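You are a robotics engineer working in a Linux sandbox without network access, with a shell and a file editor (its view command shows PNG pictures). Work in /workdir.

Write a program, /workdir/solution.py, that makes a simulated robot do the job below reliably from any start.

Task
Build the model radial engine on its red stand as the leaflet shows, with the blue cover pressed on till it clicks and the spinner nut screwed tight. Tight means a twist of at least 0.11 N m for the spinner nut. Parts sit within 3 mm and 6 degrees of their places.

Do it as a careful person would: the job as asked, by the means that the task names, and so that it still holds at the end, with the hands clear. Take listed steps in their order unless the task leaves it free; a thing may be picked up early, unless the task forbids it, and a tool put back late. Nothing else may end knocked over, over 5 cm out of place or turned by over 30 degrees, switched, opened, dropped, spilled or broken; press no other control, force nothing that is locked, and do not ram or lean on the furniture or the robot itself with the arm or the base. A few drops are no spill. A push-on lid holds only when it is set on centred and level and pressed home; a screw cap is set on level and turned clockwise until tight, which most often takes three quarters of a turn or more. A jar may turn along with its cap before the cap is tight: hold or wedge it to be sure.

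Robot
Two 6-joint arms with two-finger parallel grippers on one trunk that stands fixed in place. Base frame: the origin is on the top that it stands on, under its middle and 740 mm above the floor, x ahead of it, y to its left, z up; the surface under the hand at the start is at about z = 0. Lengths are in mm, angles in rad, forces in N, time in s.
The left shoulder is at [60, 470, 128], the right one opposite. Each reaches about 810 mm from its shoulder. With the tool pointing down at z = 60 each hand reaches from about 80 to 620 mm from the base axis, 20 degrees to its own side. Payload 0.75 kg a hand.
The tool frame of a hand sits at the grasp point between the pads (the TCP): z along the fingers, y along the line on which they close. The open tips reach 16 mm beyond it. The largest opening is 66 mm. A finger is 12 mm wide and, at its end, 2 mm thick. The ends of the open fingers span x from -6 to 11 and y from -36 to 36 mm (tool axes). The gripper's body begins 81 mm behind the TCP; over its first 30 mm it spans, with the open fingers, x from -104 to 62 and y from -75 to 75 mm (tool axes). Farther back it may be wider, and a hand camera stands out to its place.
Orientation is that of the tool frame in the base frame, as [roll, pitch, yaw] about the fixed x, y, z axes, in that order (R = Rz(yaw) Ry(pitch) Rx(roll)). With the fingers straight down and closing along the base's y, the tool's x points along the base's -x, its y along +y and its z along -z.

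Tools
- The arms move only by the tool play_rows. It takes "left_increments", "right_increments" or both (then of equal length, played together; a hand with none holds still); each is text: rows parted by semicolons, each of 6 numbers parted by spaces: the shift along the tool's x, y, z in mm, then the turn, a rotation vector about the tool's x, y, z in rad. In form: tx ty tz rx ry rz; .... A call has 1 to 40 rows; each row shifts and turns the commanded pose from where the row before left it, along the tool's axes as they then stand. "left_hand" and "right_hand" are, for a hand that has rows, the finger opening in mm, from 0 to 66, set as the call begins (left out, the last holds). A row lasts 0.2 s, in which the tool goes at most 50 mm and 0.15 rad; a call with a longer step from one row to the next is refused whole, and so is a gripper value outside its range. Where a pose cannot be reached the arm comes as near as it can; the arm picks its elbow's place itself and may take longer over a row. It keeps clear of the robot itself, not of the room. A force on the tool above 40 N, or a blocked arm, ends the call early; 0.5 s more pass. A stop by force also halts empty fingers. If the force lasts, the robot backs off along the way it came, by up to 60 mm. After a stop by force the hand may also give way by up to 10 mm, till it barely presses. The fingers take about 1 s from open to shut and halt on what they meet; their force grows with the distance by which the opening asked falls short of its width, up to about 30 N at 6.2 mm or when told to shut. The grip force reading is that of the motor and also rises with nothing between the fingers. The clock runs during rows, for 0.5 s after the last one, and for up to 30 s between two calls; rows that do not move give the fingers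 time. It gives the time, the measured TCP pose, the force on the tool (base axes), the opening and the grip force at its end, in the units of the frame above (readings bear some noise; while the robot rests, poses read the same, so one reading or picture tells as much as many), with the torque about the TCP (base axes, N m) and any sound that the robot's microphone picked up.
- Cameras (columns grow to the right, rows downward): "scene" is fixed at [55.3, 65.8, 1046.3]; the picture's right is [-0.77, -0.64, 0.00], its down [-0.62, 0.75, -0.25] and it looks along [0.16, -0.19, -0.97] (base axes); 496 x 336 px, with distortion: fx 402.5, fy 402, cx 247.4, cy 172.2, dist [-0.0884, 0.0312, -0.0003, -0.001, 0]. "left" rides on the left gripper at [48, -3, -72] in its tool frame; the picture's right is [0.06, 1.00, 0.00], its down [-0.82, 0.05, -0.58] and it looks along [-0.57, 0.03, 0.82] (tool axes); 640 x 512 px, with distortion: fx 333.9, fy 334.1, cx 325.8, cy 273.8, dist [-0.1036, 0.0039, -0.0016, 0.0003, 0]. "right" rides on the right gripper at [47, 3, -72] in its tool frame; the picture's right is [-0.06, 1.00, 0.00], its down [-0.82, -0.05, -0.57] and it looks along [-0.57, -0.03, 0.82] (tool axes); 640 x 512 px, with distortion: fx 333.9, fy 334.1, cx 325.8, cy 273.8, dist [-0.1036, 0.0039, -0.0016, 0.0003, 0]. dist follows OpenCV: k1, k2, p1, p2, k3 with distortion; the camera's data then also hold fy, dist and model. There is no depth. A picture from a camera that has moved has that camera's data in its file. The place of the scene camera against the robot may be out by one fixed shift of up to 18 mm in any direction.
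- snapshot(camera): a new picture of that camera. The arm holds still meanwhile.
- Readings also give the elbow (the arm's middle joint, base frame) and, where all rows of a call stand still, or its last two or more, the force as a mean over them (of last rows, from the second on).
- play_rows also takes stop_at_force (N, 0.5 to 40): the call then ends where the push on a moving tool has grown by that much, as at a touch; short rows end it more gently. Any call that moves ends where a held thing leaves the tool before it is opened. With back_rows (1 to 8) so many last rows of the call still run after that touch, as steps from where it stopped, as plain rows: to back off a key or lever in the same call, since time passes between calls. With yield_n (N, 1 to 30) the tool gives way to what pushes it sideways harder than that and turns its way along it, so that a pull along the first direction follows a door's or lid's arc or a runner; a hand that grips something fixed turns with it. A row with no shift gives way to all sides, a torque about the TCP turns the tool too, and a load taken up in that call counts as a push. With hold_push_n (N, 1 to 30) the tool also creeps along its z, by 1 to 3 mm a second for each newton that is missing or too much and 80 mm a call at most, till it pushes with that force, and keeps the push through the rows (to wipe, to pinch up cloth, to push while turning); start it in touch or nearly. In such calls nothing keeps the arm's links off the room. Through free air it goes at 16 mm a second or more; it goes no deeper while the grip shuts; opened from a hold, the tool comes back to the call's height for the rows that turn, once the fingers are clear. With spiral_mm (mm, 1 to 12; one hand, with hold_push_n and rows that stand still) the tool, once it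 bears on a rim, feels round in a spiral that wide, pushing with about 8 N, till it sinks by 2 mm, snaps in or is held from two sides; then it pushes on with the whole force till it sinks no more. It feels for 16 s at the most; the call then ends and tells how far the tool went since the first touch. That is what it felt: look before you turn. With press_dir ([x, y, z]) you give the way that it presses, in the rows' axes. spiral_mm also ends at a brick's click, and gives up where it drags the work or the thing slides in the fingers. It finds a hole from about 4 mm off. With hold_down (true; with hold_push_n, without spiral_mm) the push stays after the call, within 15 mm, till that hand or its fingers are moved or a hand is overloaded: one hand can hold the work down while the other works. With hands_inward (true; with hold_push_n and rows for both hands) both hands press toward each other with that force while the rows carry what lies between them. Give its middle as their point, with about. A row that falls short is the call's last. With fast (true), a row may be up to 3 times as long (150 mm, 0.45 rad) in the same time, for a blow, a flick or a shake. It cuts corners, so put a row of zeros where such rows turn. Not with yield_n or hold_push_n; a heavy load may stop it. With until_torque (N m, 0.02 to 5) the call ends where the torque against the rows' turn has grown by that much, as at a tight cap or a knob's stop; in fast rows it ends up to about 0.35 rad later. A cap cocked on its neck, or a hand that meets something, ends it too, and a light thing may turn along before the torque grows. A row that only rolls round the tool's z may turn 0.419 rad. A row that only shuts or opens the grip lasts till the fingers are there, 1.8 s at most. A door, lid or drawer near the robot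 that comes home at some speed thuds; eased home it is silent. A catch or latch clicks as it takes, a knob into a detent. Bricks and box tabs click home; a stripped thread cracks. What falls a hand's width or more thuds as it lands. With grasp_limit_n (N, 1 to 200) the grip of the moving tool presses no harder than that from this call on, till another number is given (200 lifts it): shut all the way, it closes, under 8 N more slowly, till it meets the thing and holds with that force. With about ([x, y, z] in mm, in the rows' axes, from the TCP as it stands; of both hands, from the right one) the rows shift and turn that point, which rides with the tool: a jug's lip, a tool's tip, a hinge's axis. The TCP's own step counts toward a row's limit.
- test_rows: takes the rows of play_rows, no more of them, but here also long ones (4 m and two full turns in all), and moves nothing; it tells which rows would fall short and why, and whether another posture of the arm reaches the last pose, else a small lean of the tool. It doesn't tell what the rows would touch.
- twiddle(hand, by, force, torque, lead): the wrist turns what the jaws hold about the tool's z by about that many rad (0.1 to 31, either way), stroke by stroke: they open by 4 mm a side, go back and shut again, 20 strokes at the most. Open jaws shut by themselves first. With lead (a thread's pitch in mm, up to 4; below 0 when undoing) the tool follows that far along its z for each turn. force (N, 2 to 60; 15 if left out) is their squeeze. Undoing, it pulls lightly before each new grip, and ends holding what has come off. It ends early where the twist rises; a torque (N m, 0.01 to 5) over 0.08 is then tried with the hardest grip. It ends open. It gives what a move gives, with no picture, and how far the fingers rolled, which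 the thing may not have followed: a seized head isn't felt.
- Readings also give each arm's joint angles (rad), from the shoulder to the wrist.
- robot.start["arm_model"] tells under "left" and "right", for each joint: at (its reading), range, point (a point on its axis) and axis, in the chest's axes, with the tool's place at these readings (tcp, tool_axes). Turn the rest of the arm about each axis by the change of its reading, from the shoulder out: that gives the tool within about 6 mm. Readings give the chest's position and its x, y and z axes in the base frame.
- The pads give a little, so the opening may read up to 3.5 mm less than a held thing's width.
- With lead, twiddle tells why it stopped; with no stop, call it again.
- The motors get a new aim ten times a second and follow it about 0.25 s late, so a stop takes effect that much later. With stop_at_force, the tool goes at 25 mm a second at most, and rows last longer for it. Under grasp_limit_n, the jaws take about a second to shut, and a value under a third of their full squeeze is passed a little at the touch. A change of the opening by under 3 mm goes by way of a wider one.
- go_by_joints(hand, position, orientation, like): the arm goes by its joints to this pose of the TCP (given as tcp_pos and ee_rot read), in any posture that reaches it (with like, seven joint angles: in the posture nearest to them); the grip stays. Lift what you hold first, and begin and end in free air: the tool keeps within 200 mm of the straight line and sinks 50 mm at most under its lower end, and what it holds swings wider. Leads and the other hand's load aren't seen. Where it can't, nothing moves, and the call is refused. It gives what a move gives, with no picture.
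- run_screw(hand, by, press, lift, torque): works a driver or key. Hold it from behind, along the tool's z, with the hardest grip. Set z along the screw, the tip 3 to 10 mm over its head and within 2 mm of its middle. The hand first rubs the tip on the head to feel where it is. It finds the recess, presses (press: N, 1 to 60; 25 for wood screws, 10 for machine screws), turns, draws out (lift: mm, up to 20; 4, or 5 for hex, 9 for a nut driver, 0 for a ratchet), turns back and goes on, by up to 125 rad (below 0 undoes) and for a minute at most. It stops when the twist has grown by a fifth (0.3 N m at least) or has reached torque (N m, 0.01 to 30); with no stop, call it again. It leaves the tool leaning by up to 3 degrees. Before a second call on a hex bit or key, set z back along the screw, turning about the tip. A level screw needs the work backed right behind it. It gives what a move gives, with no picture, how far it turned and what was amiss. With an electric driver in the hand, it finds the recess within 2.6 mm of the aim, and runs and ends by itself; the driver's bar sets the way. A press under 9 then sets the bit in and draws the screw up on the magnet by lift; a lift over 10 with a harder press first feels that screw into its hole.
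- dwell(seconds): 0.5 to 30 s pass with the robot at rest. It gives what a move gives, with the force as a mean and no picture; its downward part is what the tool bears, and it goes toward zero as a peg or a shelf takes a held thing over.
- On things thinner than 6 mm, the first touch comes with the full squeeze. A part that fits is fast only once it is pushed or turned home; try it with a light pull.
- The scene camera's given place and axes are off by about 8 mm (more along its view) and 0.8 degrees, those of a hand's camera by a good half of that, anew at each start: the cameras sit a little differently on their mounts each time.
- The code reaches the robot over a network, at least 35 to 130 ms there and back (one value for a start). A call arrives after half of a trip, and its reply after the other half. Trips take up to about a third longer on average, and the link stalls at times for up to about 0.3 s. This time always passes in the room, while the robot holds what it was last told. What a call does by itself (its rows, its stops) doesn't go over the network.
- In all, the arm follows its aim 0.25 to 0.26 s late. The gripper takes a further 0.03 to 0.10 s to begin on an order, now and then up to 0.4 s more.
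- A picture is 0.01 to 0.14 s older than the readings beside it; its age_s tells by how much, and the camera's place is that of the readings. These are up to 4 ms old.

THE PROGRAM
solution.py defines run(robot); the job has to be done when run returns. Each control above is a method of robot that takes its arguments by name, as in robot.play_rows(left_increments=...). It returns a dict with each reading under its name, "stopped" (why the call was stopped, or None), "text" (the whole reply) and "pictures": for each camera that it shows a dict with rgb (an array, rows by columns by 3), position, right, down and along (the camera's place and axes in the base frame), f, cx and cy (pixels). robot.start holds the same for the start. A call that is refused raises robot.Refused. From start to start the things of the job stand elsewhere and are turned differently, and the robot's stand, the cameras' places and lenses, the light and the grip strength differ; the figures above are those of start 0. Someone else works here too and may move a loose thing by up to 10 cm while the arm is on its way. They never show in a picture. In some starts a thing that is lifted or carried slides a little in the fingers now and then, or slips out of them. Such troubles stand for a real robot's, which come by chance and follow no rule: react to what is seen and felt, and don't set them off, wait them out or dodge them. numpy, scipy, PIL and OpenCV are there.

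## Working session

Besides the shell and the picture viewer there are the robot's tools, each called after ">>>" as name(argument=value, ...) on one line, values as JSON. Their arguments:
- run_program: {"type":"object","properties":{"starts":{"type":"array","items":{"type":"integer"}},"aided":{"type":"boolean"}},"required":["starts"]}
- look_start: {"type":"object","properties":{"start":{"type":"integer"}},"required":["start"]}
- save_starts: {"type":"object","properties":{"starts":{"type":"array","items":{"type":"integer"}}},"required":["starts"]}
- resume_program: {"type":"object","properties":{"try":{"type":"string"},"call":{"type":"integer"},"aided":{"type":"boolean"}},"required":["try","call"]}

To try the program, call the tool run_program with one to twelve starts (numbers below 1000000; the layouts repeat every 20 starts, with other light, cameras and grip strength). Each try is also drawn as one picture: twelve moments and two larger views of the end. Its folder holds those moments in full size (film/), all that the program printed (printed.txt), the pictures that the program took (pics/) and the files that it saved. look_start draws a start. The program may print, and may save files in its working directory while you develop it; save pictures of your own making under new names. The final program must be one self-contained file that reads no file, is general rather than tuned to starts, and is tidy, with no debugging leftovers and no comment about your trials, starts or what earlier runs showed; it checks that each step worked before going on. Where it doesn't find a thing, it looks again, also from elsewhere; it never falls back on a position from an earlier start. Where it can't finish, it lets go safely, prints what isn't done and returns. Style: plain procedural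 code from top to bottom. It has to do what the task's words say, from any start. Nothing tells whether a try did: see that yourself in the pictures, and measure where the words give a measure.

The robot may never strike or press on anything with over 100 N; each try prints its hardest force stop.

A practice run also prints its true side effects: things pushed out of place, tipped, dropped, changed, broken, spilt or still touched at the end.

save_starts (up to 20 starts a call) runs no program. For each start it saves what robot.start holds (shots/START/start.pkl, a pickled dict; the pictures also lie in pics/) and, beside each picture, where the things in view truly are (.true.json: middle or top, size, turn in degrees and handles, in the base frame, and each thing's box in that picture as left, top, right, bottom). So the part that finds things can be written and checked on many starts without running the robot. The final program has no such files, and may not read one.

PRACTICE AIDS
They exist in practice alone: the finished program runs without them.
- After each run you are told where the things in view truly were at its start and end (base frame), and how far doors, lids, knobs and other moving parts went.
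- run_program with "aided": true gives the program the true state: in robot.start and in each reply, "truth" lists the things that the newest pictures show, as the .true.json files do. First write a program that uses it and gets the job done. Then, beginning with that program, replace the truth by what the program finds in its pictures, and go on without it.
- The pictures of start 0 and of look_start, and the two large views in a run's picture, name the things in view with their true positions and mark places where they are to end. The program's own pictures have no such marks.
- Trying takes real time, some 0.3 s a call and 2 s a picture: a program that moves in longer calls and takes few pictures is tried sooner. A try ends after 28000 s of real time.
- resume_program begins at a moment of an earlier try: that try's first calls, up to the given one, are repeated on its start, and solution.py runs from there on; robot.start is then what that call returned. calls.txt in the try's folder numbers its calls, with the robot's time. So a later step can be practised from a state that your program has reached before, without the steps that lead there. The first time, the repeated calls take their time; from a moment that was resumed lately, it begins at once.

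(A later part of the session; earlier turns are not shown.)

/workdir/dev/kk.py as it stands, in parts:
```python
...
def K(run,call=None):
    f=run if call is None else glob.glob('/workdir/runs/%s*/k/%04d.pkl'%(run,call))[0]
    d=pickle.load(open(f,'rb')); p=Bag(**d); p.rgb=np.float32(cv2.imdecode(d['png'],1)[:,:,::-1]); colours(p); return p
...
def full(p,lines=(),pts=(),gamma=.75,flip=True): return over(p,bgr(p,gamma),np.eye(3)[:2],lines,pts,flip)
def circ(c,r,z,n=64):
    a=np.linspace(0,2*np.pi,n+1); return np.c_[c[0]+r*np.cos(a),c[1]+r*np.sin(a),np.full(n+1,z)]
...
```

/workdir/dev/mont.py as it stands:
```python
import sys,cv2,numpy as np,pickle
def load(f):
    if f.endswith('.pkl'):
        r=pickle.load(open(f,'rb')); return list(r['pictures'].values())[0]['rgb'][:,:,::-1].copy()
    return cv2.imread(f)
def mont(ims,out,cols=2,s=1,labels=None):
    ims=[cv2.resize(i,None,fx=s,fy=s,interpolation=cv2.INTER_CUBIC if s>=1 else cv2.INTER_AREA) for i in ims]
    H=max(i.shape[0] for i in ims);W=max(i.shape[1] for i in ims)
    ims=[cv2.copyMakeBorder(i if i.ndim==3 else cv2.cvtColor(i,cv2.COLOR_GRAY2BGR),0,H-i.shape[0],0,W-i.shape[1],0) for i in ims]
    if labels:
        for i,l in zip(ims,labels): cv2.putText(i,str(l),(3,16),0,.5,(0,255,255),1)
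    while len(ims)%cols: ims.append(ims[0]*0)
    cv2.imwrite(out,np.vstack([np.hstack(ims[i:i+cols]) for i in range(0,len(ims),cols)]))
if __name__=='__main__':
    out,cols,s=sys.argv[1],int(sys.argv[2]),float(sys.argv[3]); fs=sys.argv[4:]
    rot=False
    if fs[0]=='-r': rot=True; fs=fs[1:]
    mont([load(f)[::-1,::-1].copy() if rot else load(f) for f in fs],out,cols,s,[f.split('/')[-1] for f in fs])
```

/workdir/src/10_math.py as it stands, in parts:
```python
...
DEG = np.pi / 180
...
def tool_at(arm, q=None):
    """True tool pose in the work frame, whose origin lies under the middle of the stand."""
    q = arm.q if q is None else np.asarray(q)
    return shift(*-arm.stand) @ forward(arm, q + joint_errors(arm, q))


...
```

View /workdir/runs/009_start16/film.png

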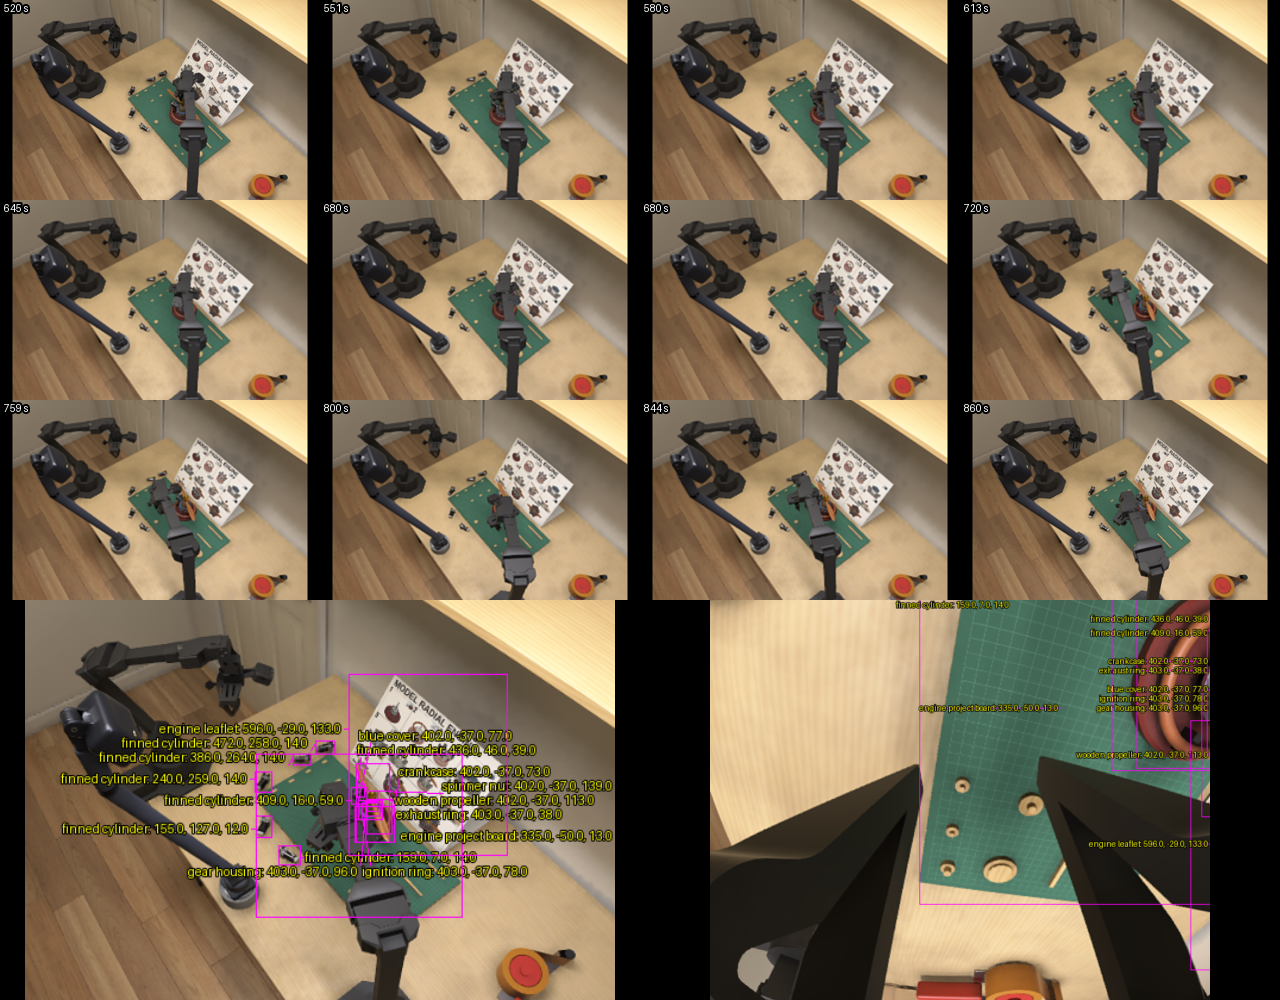

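```bash
cd /workdir; cat > /tmp/g.py <<'EOF'
from kk import *
log,aims=pickle.load(open('/workdir/runs/009_start16/log.pkl','rb'))
k=K('007',372)
R=Bag(shoulder=np.array([60,-470,128.]),drift=0,zero=np.array([1.6, -.03, .01, -4.86, -.26, -1.81]) * DEG,flex=.015,stand=k.stand)
for l in log[:63]:
    T=tool_at(R,l[5]); A=tool_at(R,aims[l[0]][0])
    print(l[0],'%.0f'%l[1],T[:3,3],T[:2,2]/DEG,'q6 %.2f'%l[5][5],'w',l[7],'lag',np.round((l[5]-aims[l[0]][0])[:5]*1e3).astype(int))
EOF
./py /tmp/g.py | sed 's/  */ /g'
```

```text
1 522 [ -0.1 1.97 149.49] [0.74 0.89] q6 2.69 w 24.8 lag [ 3 8 10 2 -17]
2 523 [ -0.1 1.97 149.49] [0.75 0.9 ] q6 2.70 w 24.8 lag [ 0 22 7 0 0]
3 524 [ 0.08 3.3 147.6 ] [0.9 1.06] q6 2.70 w 35.9 lag [ 1 24 11 -1 -9]
4 528 [ -0.61 2.88 148.2 ] [0.85 1.01] q6 -2.69 w 35.9 lag [ 2 22 13 0 -8]
5 529 [ -1.23 0.26 148.38] [0.65 0.26] q6 -2.70 w 35.9 lag [ 0 43 6 7 -5]
6 530 [ 0.18 0. 148.51] [1.08 0.11] q6 -2.69 w 35.9 lag [ 0 46 5 3 3]
7 532 [ -0.43 0.49 148.55] [0.97 0.31] q6 -2.69 w 25.1 lag [ 1 44 8 6 1]
8 536 [ -0.62 0.5 148.52] [1.3 0.4] q6 2.70 w 25.1 lag [ 2 39 16 3 -8]
9 537 [ -0.52 0.5 148.33] [1.39 0.56] q6 2.70 w 25.1 lag [ 0 21 13 1 -6]
10 538 [ -0.62 0.4 148.23] [1.39 0.56] q6 2.70 w 36.2 lag [ 0 20 14 1 -7]
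11 542 [ -1.62 1. 148.91] [1.36 0.64] q6 -2.69 w 36.2 lag [ 2 19 14 2 -6]
12 543 [ -1.18 -0.29 147.51] [1.55 0.28] q6 -2.69 w 36.2 lag [ 0 23 13 5 -9]
13 544 [ 0.31 0.05 147.13] [2.21 0.64] q6 -2.69 w 36.2 lag [ 0 39 18 1 -11]
14 545 [ -2.65 -1.22 146.43] [1.72 0.58] q6 -2.70 w 36.2 lag [ 1 37 22 0 -14]
15 547 [ -3.26 -1.04 146.69] [1.57 0.62] q6 -2.69 w 25.1 lag [ 1 37 21 3 -13]
16 551 [ -5.27 -4.21 148.57] [ 1.03 -0.07] q6 2.70 w 25.1 lag [ 0 33 20 3 7]
17 552 [ -5.44 -5.21 148.21] [ 0.97 -0.35] q6 2.70 w 25.1 lag [ 0 22 9 -2 -1]
18 553 [ -5.37 -4. 145.6 ] [ 1.06 -0.19] q6 2.70 w 35.9 lag [ 1 24 15 -1 -12]
19 557 [ -6.06 -4.01 146.78] [ 1. -0.13] q6 -2.69 w 35.9 lag [ 2 22 15 0 -10]
20 558 [ -2.25 -0.7 147.72] [ 1.17 -0.37] q6 -2.70 w 35.9 lag [ 0 -1 27 8 -12]
21 559 [ 0.55 -0.31 147.73] [ 2.09 -0.27] q6 -2.70 w 35.9 lag [ 1 20 11 1 -3]
22 560 [ -1.05 -0.35 146.93] [ 1.68 -0.28] q6 -2.69 w 35.9 lag [ 0 21 13 -2 -11]
23 562 [ -1.14 -0.76 146.64] [ 1.63 -0.44] q6 -2.69 w 24.3 lag [ 0 22 12 -3 -8]
24 566 [ -1.57 1.06 147.7 ] [ 1.74 -0.02] q6 2.70 w 24.0 lag [ 2 21 10 0 -13]
25 567 [ -1.47 1.16 147.7 ] [ 1.75 -0.01] q6 2.71 w 24.0 lag [ 0 22 8 1 -5]
26 568 [ -1.67 1.47 147.51] [1.81 0.03] q6 2.70 w 36.2 lag [ 1 21 10 0 -8]
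27 572 [ -2.36 1.36 146.61] [ 1.73 -0.06] q6 -2.69 w 36.2 lag [ 2 21 14 1 -9]
28 573 [ -0.63 0.2 146.28] [ 2.23 -0.38] q6 -2.70 w 36.2 lag [ 0 21 11 5 -7]
29 574 [ 1.98 -1.8 146.15] [ 2.41 -0.49] q6 -2.70 w 24.8 lag [-5 20 12 1 -9]
30 578 [ -0.09 -1.18 145.69] [ 2.41 -0.74] q6 2.70 w 25.1 lag [ 0 20 14 -2 -7]
31 579 [ -0.09 -1.29 145.69] [ 2.41 -0.74] q6 2.70 w 25.1 lag [ 0 21 10 1 -6]
32 580 [ -0.19 -1.29 145.59] [ 2.41 -0.74] q6 2.70 w 35.9 lag [ 0 21 11 1 -6]
33 584 [ -0.98 -1.09 145.18] [ 2.37 -0.75] q6 -2.69 w 35.9 lag [ 1 20 14 1 -8]
34 585 [ -1.2 0.12 145.48] [ 2.47 -0.57] q6 -2.70 w 35.9 lag [ 2 22 7 -3 3]
35 587 [ 1.9 -1.66 145.56] [ 2.72 -0.7 ] q6 -2.69 w 24.8 lag [-3 23 5 -7 3]
36 590 [ -0.09 -1.48 144.21] [ 2.54 -0.65] q6 2.70 w 25.1 lag [-1 19 16 -4 -3]
37 591 [ -0.09 -1.49 144.2 ] [ 2.48 -0.64] q6 2.70 w 25.1 lag [ 0 22 9 2 -4]
38 593 [ -0.28 -1.69 143.8 ] [ 2.48 -0.64] q6 2.70 w 35.9 lag [ 0 20 12 2 -7]
39 596 [ -0.87 -1.89 143.53] [ 2.48 -0.82] q6 -2.69 w 35.9 lag [ 1 20 13 0 -5]
40 598 [ -0.65 1.12 143.8 ] [2.56 0.07] q6 -2.70 w 35.9 lag [ 0 42 9 2 -4]
41 599 [ -0.42 0.24 145.21] [ 2.8 -0.19] q6 -2.69 w 35.9 lag [ 1 43 7 2 -10]
42 600 [ 0.82 -2.18 145.17] [ 2.93 -0.33] q6 -2.69 w 24.8 lag [ -2 38 16 -1 -13]
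43 606 [ -0.22 -4.62 145.69] [ 2.64 -0.88] q6 -0.90 w 25.1 lag [-3 36 18 -3 -2]
44 609 [ -2.03 -3.01 145.87] [ 2.62 -0.75] q6 0.91 w 24.8 lag [ 1 36 18 -1 -3]
45 613 [ -0.07 -2.19 146.16] [ 2.9 -0.31] q6 2.70 w 24.8 lag [ -1 36 17 0 -12]
46 614 [ -0.07 -2.29 146.16] [ 2.9 -0.31] q6 2.70 w 24.8 lag [ 0 22 10 1 -6]
47 615 [ -0.57 -1.98 146.06] [ 2.9 -0.31] q6 2.70 w 35.9 lag [ 1 21 11 1 -6]
48 618 [ -1.86 -1.8 145.24] [ 2.72 -0.43] q6 -2.70 w 35.9 lag [ 3 22 12 3 -5]
49 620 [ -0.52 0.04 141.84] [3.03 0.07] q6 -2.70 w 35.9 lag [ 0 2 19 3 -11]
50 621 [ -0.82 -0.06 141.84] [3.03 0.07] q6 -2.70 w 35.9 lag [ 0 45 11 4 -12]
51 622 [ -0.72 -0.06 142.54] [3.03 0.07] q6 -2.70 w 35.9 lag [ 0 49 7 5 0]
52 624 [ 1.6 -2.26 142.8 ] [ 3.21 -0.04] q6 -2.70 w 24.8 lag [-5 47 10 1 -1]
53 629 [ 0.88 -4.67 143.32] [ 3.35 -0.5 ] q6 -0.90 w 24.8 lag [-4 41 18 -6 1]
54 632 [ -0.56 -2.47 143.53] [ 3.26 -0.09] q6 0.90 w 24.8 lag [-1 41 18 0 -3]
55 637 [ 1.2 -1.42 144.9 ] [3.79 0.34] q6 2.68 w 20.5 lag [ -2 39 17 -3 -12]
56 638 [ 1.59 -1.42 144.79] [3.8 0.39] q6 2.68 w 20.5 lag [-1 24 9 2 -8]
57 639 [ 1.19 -1.22 144.59] [3.8 0.39] q6 2.68 w 35.4 lag [ 0 23 10 2 -8]
58 643 [ -0.97 -1.24 150.91] [4.01 0.75] q6 -2.70 w 35.4 lag [ 3 11 11 3 -4]
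59 644 [ -0.7 -0.01 141.59] [3.61 0.07] q6 -2.70 w 35.4 lag [ 1 6 10 -4 -2]
60 645 [ -0.99 -0.01 142. ] [ 3.58 -0. ] q6 -2.70 w 35.4 lag [ 1 49 7 3 2]
61 646 [ -0.38 -0.17 143.61] [4.07 0.07] q6 -2.70 w 35.4 lag [ 1 47 12 0 0]
62 648 [ 0.1 0.54 145.1 ] [4.21 0.41] q6 -2.70 w 0.0 lag [ 1 45 10 1 -3]
63 652 [ 0.08 1.35 146.3 ] [4.43 0.79] q6 -0.90 w 0.0 lag [ 1 41 13 2 -9]
```

```bash
cd /workdir
cat > /tmp/g.py <<'EOF'
from kk import *
log,aims=pickle.load(open('/workdir/runs/009_start16/log.pkl','rb'))
k=K('007',372)
R=Bag(shoulder=np.array([60,-470,128.]),drift=0,zero=np.array([1.6, -.03, .01, -4.86, -.26, -1.81]) * DEG,flex=.015,stand=k.stand)
pl=None
for l in log:
    if 106<=l[0]<=114 or 130<=l[0]<=149 or 177<=l[0]<=185:
        T=tool_at(R,l[5])
        print(l[0],T[:3,3],'daim',np.round((aims[l[0]][0]-aims[l[0]-1][0])*1e3).astype(int),'dq',np.round((l[5]-pl[5])*1e3).astype(int),'lag',np.round((l[5]-aims[l[0]][0])*1e3).astype(int))
    pl=l
EOF
./py /tmp/g.py | sed 's/  */ /g'
```

```text
106 [-129.75 65.08 155.81] daim [ -5 -53 105 -3 -99 4] dq [ 0 -15 95 -1 -91 1] lag [ 2 48 -6 -1 7 0]
107 [-129.08 66.31 157.53] daim [ 2 23 -15 -4 -6 -1] dq [ 0 -2 -3 -1 -5 0] lag [ 0 24 7 2 8 1]
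108 [-129.15 64.9 156.44] daim [ 0 23 -3 3 19 0] dq [ 0 3 -1 -1 8 0] lag [-1 3 8 -2 -3 1]
109 [-129.1 66.9 156.59] daim [ 0 -22 -1 3 -12 -1] dq [ 0 0 0 3 -9 -1] lag [ 0 25 9 -2 0 2]
110 [-129.47 65.68 155.97] daim [ 0 23 0 -6 11 0] dq [-1 1 1 1 6 0] lag [-1 2 10 5 -6 2]
111 [-129.07 65.8 156.23] daim [ -1 -23 1 0 -10 -1] dq [ 1 1 -2 -4 1 1] lag [ 1 26 7 1 5 3]
112 [-128.88 66.11 157.33] daim [ 1 1 -2 5 -1 -1] dq [ 0 -1 -2 0 0 0] lag [-1 24 7 -3 7 3]
113 [-130.36 65.17 154.02] daim [ 0 24 -2 2 14 -1] dq [ 0 7 -1 5 9 -6] lag [ 0 7 8 0 3 -2]
114 [-130.27 65.27 154.02] daim [0 0 0 0 0 0] dq [ 0 1 -1 0 0 0] lag [ 0 8 7 0 3 -2]
130 [-141.62 20.69 161.97] daim [ -8 3 105 5 -86 -6] dq [ -4 3 86 2 -78 -1] lag [ 7 3 0 -5 2 8]
131 [-139.55 21.76 161.9 ] daim [ 7 -21 -11 -15 -3 -1] dq [ 0 2 -3 -8 -6 -4] lag [ 0 25 8 2 -1 4]
132 [-139.74 21.56 162.11] daim [ 0 2 -3 7 7 12] dq [ 0 0 -1 0 2 5] lag [ 1 24 9 -5 -6 -2]
133 [-140.97 19.73 163.98] daim [ 0 0 -1 1 5 -8] dq [ 0 -2 -3 1 14 -2] lag [ 1 22 7 -5 3 4]
134 [-140.1 20.34 161.59] daim [ 0 22 -3 -9 -6 8] dq [-1 5 0 -1 -4 4] lag [ 0 5 10 3 5 0]
135 [-140.75 22.13 163.1 ] daim [ -1 -19 0 9 -2 -8] dq [ 0 -1 -4 6 -3 -7] lag [ 1 23 6 0 4 1]
136 [-140.33 21.53 161.71] daim [ 0 21 -4 -8 11 7] dq [-1 4 -1 -1 4 3] lag [ 0 6 9 6 -3 -2]
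137 [-140.08 20.05 162.8 ] daim [ -1 -18 -1 -2 3 -5] dq [ 1 0 -3 -5 10 0] lag [ 1 24 7 3 4 3]
138 [-139.99 20.45 163.29] daim [0 0 0 0 0 0] dq [ 0 0 -1 0 -1 0] lag [ 1 24 6 3 3 3]
139 [-139.41 21.26 157.98] daim [ 1 29 -4 3 1 2] dq [ 0 12 -1 -1 -2 1] lag [ 0 6 9 -1 0 2]
140 [-151.68 -87.13 183.55] daim [ -88 -410 464 14 -95 493] dq [ -85 -384 458 15 -100 489] lag [ 3 32 4 0 -6 -2]
141 [-150.57 -87.37 159.07] daim [ 8 50 66 -7 -81 -2] dq [ 1 18 60 -7 -74 0] lag [-5 0 -2 0 1 0]
142 [-151.68 -87.11 156.88] daim [ -5 3 -12 10 4 -5] dq [1 6 0 5 2 0] lag [ 1 3 10 -5 0 5]
143 [-152.29 -86.96 161.52] daim [ 1 -38 0 1 0 -1] dq [ -1 -11 -3 5 2 -2] lag [-1 30 8 -2 2 4]
144 [-151.14 -88.02 158.11] daim [-1 37 -3 -7 3 0] dq [ 0 9 0 -7 4 -5] lag [ 0 2 10 -1 2 -1]
145 [-151.48 -86.94 158.94] daim [ 0 -16 0 8 -3 6] dq [ 0 0 -2 4 -1 5] lag [ 0 18 8 -4 4 -2]
146 [-151.63 -86.41 158.32] daim [ 0 18 -2 2 5 -4] dq [-3 3 -2 7 1 -3] lag [-3 3 8 1 -1 -1]
147 [-151.41 -86.6 158.65] daim [ -3 -16 -2 0 4 -5] dq [ 0 0 -1 -2 2 -1] lag [ 0 19 9 -1 -3 3]
148 [-151.62 -86.1 158.84] daim [ 0 0 -1 2 3 0] dq [ 1 1 -2 1 0 0] lag [ 1 19 9 -2 -6 4]
149 [-151.43 -86. 159.23] daim [0 0 0 0 0 0] dq [-1 -1 0 0 -1 -1] lag [ 0 18 9 -2 -7 3]
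177 [-122.24 17.18 173.49] daim [ 9 39 87 -2 -85 0] dq [ 3 0 88 -2 -87 -6] lag [-6 3 2 2 -3 3]
178 [-122.48 18.49 176.47] daim [ -6 -46 -8 9 -6 -1] dq [ 0 -6 -1 3 -6 -1] lag [ 0 43 9 -4 -4 2]
179 [-122.65 17.26 172.82] daim [ 0 42 -1 -7 6 3] dq [-1 9 -2 1 10 0] lag [-1 9 8 4 1 -2]
180 [-122.37 18.18 175.85] daim [ -1 -40 -2 5 -2 0] dq [ 0 -8 2 0 -9 4] lag [ 0 41 12 -1 -6 2]
181 [-122.07 17.98 175.65] daim [ 0 38 2 -2 4 -5] dq [-1 1 -1 0 2 -1] lag [-1 5 8 1 -9 6]
182 [-123.44 16.42 173.54] daim [-1 2 -1 7 4 -3] dq [-1 4 1 5 10 -6] lag [-1 7 10 -1 -2 3]
183 [-122.17 17.34 174.37] daim [ -1 -40 1 -5 -8 5] dq [-1 0 -2 -2 -5 1] lag [-1 46 7 3 1 -1]
184 [-121.97 17.44 174.67] daim [-1 20 -2 8 4 0] dq [ 0 -1 0 0 -1 0] lag [ 0 24 10 -5 -5 -2]
185 [-122.16 16.72 175.64] daim [0 0 0 0 0 0] dq [-1 -1 -1 2 5 -1] lag [-1 23 9 -3 0 -2]
```

```bash
cd /workdir; python3 - <<'EOF'
import json,glob,collections
names=collections.Counter()
for s in range(20):
    seen={}
    for f in glob.glob('shots/%d/pics/*.true.json'%s):
        d=json.load(open(f)); d=d if isinstance(d,list) else d.get('things',d)
        for t in d: seen[t['name']]=t
    names.update(seen.keys())
    C=seen['crankcase']['centre']
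    print(s,C[:2],[(n[:14],[round(a-b) for a,b in zip(t['centre'],C[:2]+[0])],t['size'],t['yaw']) for n,t in seen.items() if n.split()[-1] not in('cylinder','ring','cover','housing','propeller','spacer','nut','crankcase','board')])
print(names)
EOF
grep -h -o "engine leaflet[^;]*" runs/*/printed.txt | head
```

```text
0 [373.0, -50.0] []
1 [373.0, 50.0] []
2 [373.0, 50.0] []
3 [373.0, 0.0] []
4 [323.0, -50.0] []
5 [323.0, 0.0] []
6 [373.0, 50.0] []
7 [373.0, 50.0] []
8 [323.0, 50.0] []
9 [373.0, 50.0] []
10 [373.0, 50.0] []
11 [373.0, 50.0] []
12 [373.0, 0.0] []
13 [373.0, -50.0] []
14 [323.0, -50.0] []
15 [373.0, 50.0] []
16 [373.0, -50.0] []
17 [373.0, -50.0] []
18 [323.0, 0.0] []
19 [373.0, 50.0] []
Counter({'exhaust ring': 20, 'finned cylinder': 20, 'ignition ring': 20, 'gear housing': 20, 'wooden propeller': 20, 'hub spacer': 20, 'blue cover': 20, 'spinner nut': 20, 'crankcase': 20, 'engine project board': 20})
```

```bash
cd /workdir; cat > /tmp/g.py <<'EOF'
from kk import *
ims=[]
for run,cs in(('006',(4,6,12,104)),):
  for c in cs:
    p=K(run,c)
    t=[t for t in p.truth if 'leaf' in t['name']]; print(t)
    a=28*DEG
    L=np.array([[118,-190,0],[118,190,0],[118+290*np.sin(a),190,290*np.cos(a)],[118+290*np.sin(a),-190,290*np.cos(a)],[118,-190,0]],float)
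    L=np.concatenate([np.linspace(u,v,20) for u,v in zip(L,L[1:])])
    ims.append(full(p,[L,circ((-323,50),48,0),circ((-323,50),48,60)]))
for s in (0,1,2,3): ims.append(cv2.resize(cv2.imread(glob.glob('/workdir/shots/%d/pics/*scene.png'%s)[0]),(640,434)))
mont(ims,'../v/a.png',4,.75)
EOF
./py /tmp/g.py
```

```text
[]
[]
[]
[]
```

View /workdir/v/a.png

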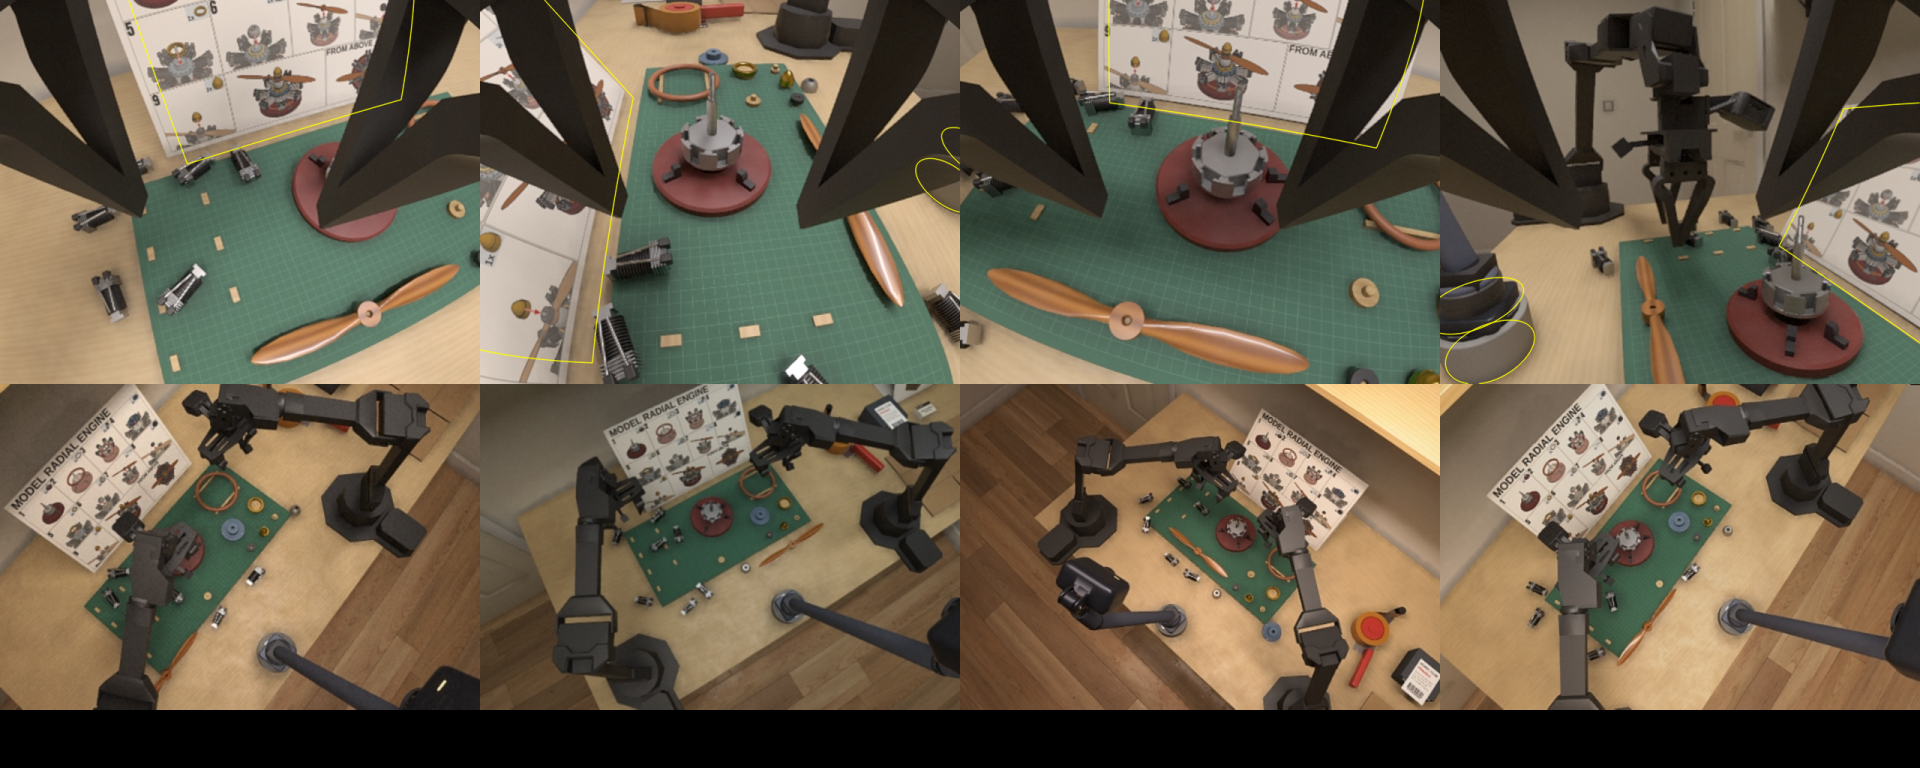

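```bash
cd /workdir; ls -la . src dev runs; cat build.sh; cat src/10_math.py
```

```text
.:
total 104
drwxr-xr-x 10 agent agent  4096 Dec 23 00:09 .
drwxr-xr-x 22 root  root   4096 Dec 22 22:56 ..
drwxr-xr-x  2 agent agent  4096 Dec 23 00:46 __pycache__
-rwxr-xr-x  1 agent agent   302 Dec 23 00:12 build.sh
drwxr-xr-x  2 agent agent  4096 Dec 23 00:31 dev
drwxr-xr-x  2 agent agent  4096 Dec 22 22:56 pics
-rwxr-xr-x  1 agent agent   124 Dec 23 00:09 py
drwxr-xr-x 11 agent agent  4096 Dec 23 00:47 runs
drwxr-xr-x 22 agent agent  4096 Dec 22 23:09 shots
-rw-r--r--  1 agent agent 28761 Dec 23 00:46 solution.py
drwxr-xr-x  2 agent agent  4096 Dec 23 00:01 src
drwxr-xr-x  3 agent agent  4096 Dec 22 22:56 start0
-rw-r--r--  1 agent agent 20263 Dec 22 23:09 truth_all.txt
drwxr-xr-x  2 agent agent  4096 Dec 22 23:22 v

dev:
total 25204
drwxr-xr-x  2 agent agent     4096 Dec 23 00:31 .
drwxr-xr-x 10 agent agent     4096 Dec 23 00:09 ..
-rw-r--r--  1 agent agent     2188 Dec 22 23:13 base0.py
-rw-r--r--  1 agent agent     1655 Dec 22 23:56 cal4.py
-rw-r--r--  1 agent agent     2125 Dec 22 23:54 fitkin.py
-rw-r--r--  1 agent agent     6255 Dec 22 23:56 geo.py
-rw-r--r--  1 agent agent     1171 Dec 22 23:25 kin.py
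-rw-r--r--  1 agent agent    47093 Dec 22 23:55 kin12.pkl
-rw-r--r--  1 agent agent    47093 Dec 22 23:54 kin3.pkl
-rw-r--r--  1 agent agent     3205 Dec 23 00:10 kk.py
-rw-r--r--  1 agent agent     1054 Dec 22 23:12 mont.py
-rw-r--r--  1 agent agent 25645718 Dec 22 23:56 pics4.pkl
-rw-r--r--  1 agent agent     2242 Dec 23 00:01 x1.py
-rw-r--r--  1 agent agent     4076 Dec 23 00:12 x2.py
-rw-r--r--  1 agent agent     2744 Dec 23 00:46 x3.py
-rw-r--r--  1 agent agent     1754 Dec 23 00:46 xc.py
-rw-r--r--  1 agent agent     1757 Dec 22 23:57 zoom.py

runs:
total 44
drwxr-xr-x 11 agent agent 4096 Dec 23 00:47 .
drwxr-xr-x 10 agent agent 4096 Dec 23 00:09 ..
drwxr-xr-x  3 agent agent 4096 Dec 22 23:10 002_start4
drwxr-xr-x  4 agent agent 4096 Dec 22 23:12 003_start6
drwxr-xr-x  4 agent agent 4096 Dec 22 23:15 004_start16
drwxr-xr-x  4 agent agent 4096 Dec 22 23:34 005_start12
drwxr-xr-x  4 agent agent 4096 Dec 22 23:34 005_start3
drwxr-xr-x  5 agent agent 4096 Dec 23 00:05 006_start14
drwxr-xr-x  5 agent agent 4096 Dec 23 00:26 007_start16
drwxr-xr-x  5 agent agent 4096 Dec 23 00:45 008_start16
drwxr-xr-x  5 agent agent 4096 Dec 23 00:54 009_start16

src:
total 44
drwxr-xr-x  2 agent agent  4096 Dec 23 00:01 .
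drwxr-xr-x 10 agent agent  4096 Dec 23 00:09 ..
-rw-r--r--  1 agent agent  4363 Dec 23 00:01 10_math.py
-rw-r--r--  1 agent agent  7195 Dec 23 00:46 20_motion.py
-rw-r--r--  1 agent agent 10002 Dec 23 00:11 30_camera.py
-rw-r--r--  1 agent agent   694 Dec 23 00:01 80_start.py
-rw-r--r--  1 agent agent  2009 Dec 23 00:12 dbg.py
#!/bin/bash
# build.sh main.py ... -> debug build with those files; build.sh final -> clean build
cd /workdir/src
if [ "$1" = final ]; then cat [0-9]*.py | grep -v '# DBG' > ../solution.py
else cat [0-9]*.py dbg.py "$@" > ../solution.py; fi
python3 -m py_compile ../solution.py && wc -l ../solution.py
from types import SimpleNamespace as Bag

import cv2
import numpy as np
from scipy.optimize import least_squares
from scipy.spatial.transform import Rotation

DEG = np.pi / 180
UP = np.array([0., 0., 1.])
S = Bag()


class Trouble(Exception):
    """A step did not work out."""


# ---------------------------------------------------------------- poses (4 x 4, mm)

def pose(R=np.eye(3), p=(0, 0, 0)):
    T = np.eye(4)
    T[:3, :3], T[:3, 3] = R, p
    return T


def shift(x=0., y=0., z=0.):
    return pose(p=(x, y, z))


def turn(x=0., y=0., z=0.):
    return pose(cv2.Rodrigues(np.array([x, y, z], float))[0])


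def inv(T):
    return pose(T[:3, :3].T, -T[:3, :3].T @ T[:3, 3])


def rotvec(R):
    return Rotation.from_matrix(R[..., :3, :3]).as_rotvec()


def apply(T, X):
    return np.asarray(X, float) @ T[:3, :3].T + T[:3, 3]


def nudged(T, d):
    """T shifted by d[:3] and turned about its own origin by d[3:], both in outer axes."""
    return pose(turn(*d[3:])[:3, :3] @ T[:3, :3], T[:3, 3] + d[:3])


def difference(A, B):
    """The d with nudged(B, d) = A."""
    return np.r_[A[:3, 3] - B[:3, 3], rotvec(A[:3, :3] @ B[:3, :3].T)]


def norm(v):
    return np.linalg.norm(v, axis=-1)


def unit(v):
    return v / np.maximum(norm(v), 1e-9)[..., None]


def wrap(a, period=2 * np.pi):
    return (a + period / 2) % period - period / 2


def heading(T):
    return np.arctan2(T[1, 0], T[0, 0])


def tilt(T):
    return np.arccos(np.clip(T[2, 2], -1, 1))


def circle(radius, z, n=24):
    a = np.arange(n) * 2 * np.pi / n
    return np.c_[radius * np.cos(a), radius * np.sin(a), np.full(n, float(z))]


def upright(yaw=0., lean=0.):
    """Tool pointing down with its camera looking towards yaw; lean > 0 makes the view steeper."""
    return turn(z=yaw) @ turn(y=np.pi + lean)


# ---------------------------------------------------------------- arm kinematics

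UPPER, CRANK, FOREARM, TOOL = 300., 59.5, 300., 199.75
LOWEST = np.array([-2.95, -1.7, .42, -2.9, .25, -2.95])
HIGHEST = np.array([2.95, 1.15, 3.0, 2.9, 2.13, 2.95])


def hinge(angle, i, j):
    R = np.zeros(np.shape(angle) + (3, 3)) + np.eye(3)
    R[..., i, i] = R[..., j, j] = np.cos(angle)
    R[..., j, i], R[..., i, j] = np.sin(angle), -np.sin(angle)
    return R


def forward(arm, q):
    """Tool pose in the base frame for one set of joint angles or for many."""
    q = np.moveaxis(np.asarray(q, float), -1, 0)
    R = hinge(q[0], 0, 1) @ hinge(q[1], 2, 0)
    p = arm.shoulder + R @ [CRANK, 0, UPPER]
    R = R @ hinge(q[2], 2, 0)
    p = p + R[..., 2] * FOREARM
    R = R @ hinge(q[3], 0, 1) @ hinge(q[4], 2, 0) @ hinge(q[5], 0, 1)
    T = np.zeros(R.shape[:-2] + (4, 4))
    T[..., :3, :3], T[..., :3, 3], T[..., 3, 3] = R, p + R[..., 2] * TOOL, 1
    return T


def inverse(arm, T):
    """Joint angles for a tool pose in the base frame; a stretched arm if it is too far."""
    w = T[:3, 3] - T[:3, 2] * TOOL - arm.shoulder
    upper, crank = np.hypot(UPPER, CRANK), np.arctan2(CRANK, UPPER)
    bend = np.arccos(np.clip((w @ w - upper ** 2 - FOREARM ** 2) / (2 * upper * FOREARM), -1, 1))
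    waist, elbow = np.arctan2(w[1], w[0]), bend + crank
    lift = (np.arctan2(np.hypot(w[0], w[1]), w[2]) - crank
            - np.arctan2(FOREARM * np.sin(bend), upper + FOREARM * np.cos(bend)))
    M = (hinge(waist, 0, 1) @ hinge(lift + elbow, 2, 0)).T @ T[:3, :3]
    return np.array([waist, lift, elbow, np.arctan2(M[1, 2], M[0, 2]),
                     np.arccos(np.clip(M[2, 2], -1, 1)), np.arctan2(M[2, 1], -M[2, 0])])


def stretch(q):
    """Horizontal distance from shoulder to wrist, in metres."""
    q = np.asarray(q)
    return (UPPER * np.sin(q[..., 1]) + CRANK * np.cos(q[..., 1])
            + FOREARM * np.sin(q[..., 1] + q[..., 2])) / 1000


def joint_errors(arm, q):
    """What the true joint angles have beyond their readings."""
    return arm.zero + arm.drift + np.multiply.outer(stretch(q) - .45, [0, arm.flex, 0, 0, 0, 0])


def tool_at(arm, q=None):
    """True tool pose in the work frame, whose origin lies under the middle of the stand."""
    q = arm.q if q is None else np.asarray(q)
    return shift(*-arm.stand) @ forward(arm, q + joint_errors(arm, q))


def joints_for(arm, T):
    q = inverse(arm, shift(*arm.stand) @ T)
    return q - joint_errors(arm, q)


def in_range(q):
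    return bool(np.all(q >= LOWEST) and np.all(q <= HIGHEST))
```

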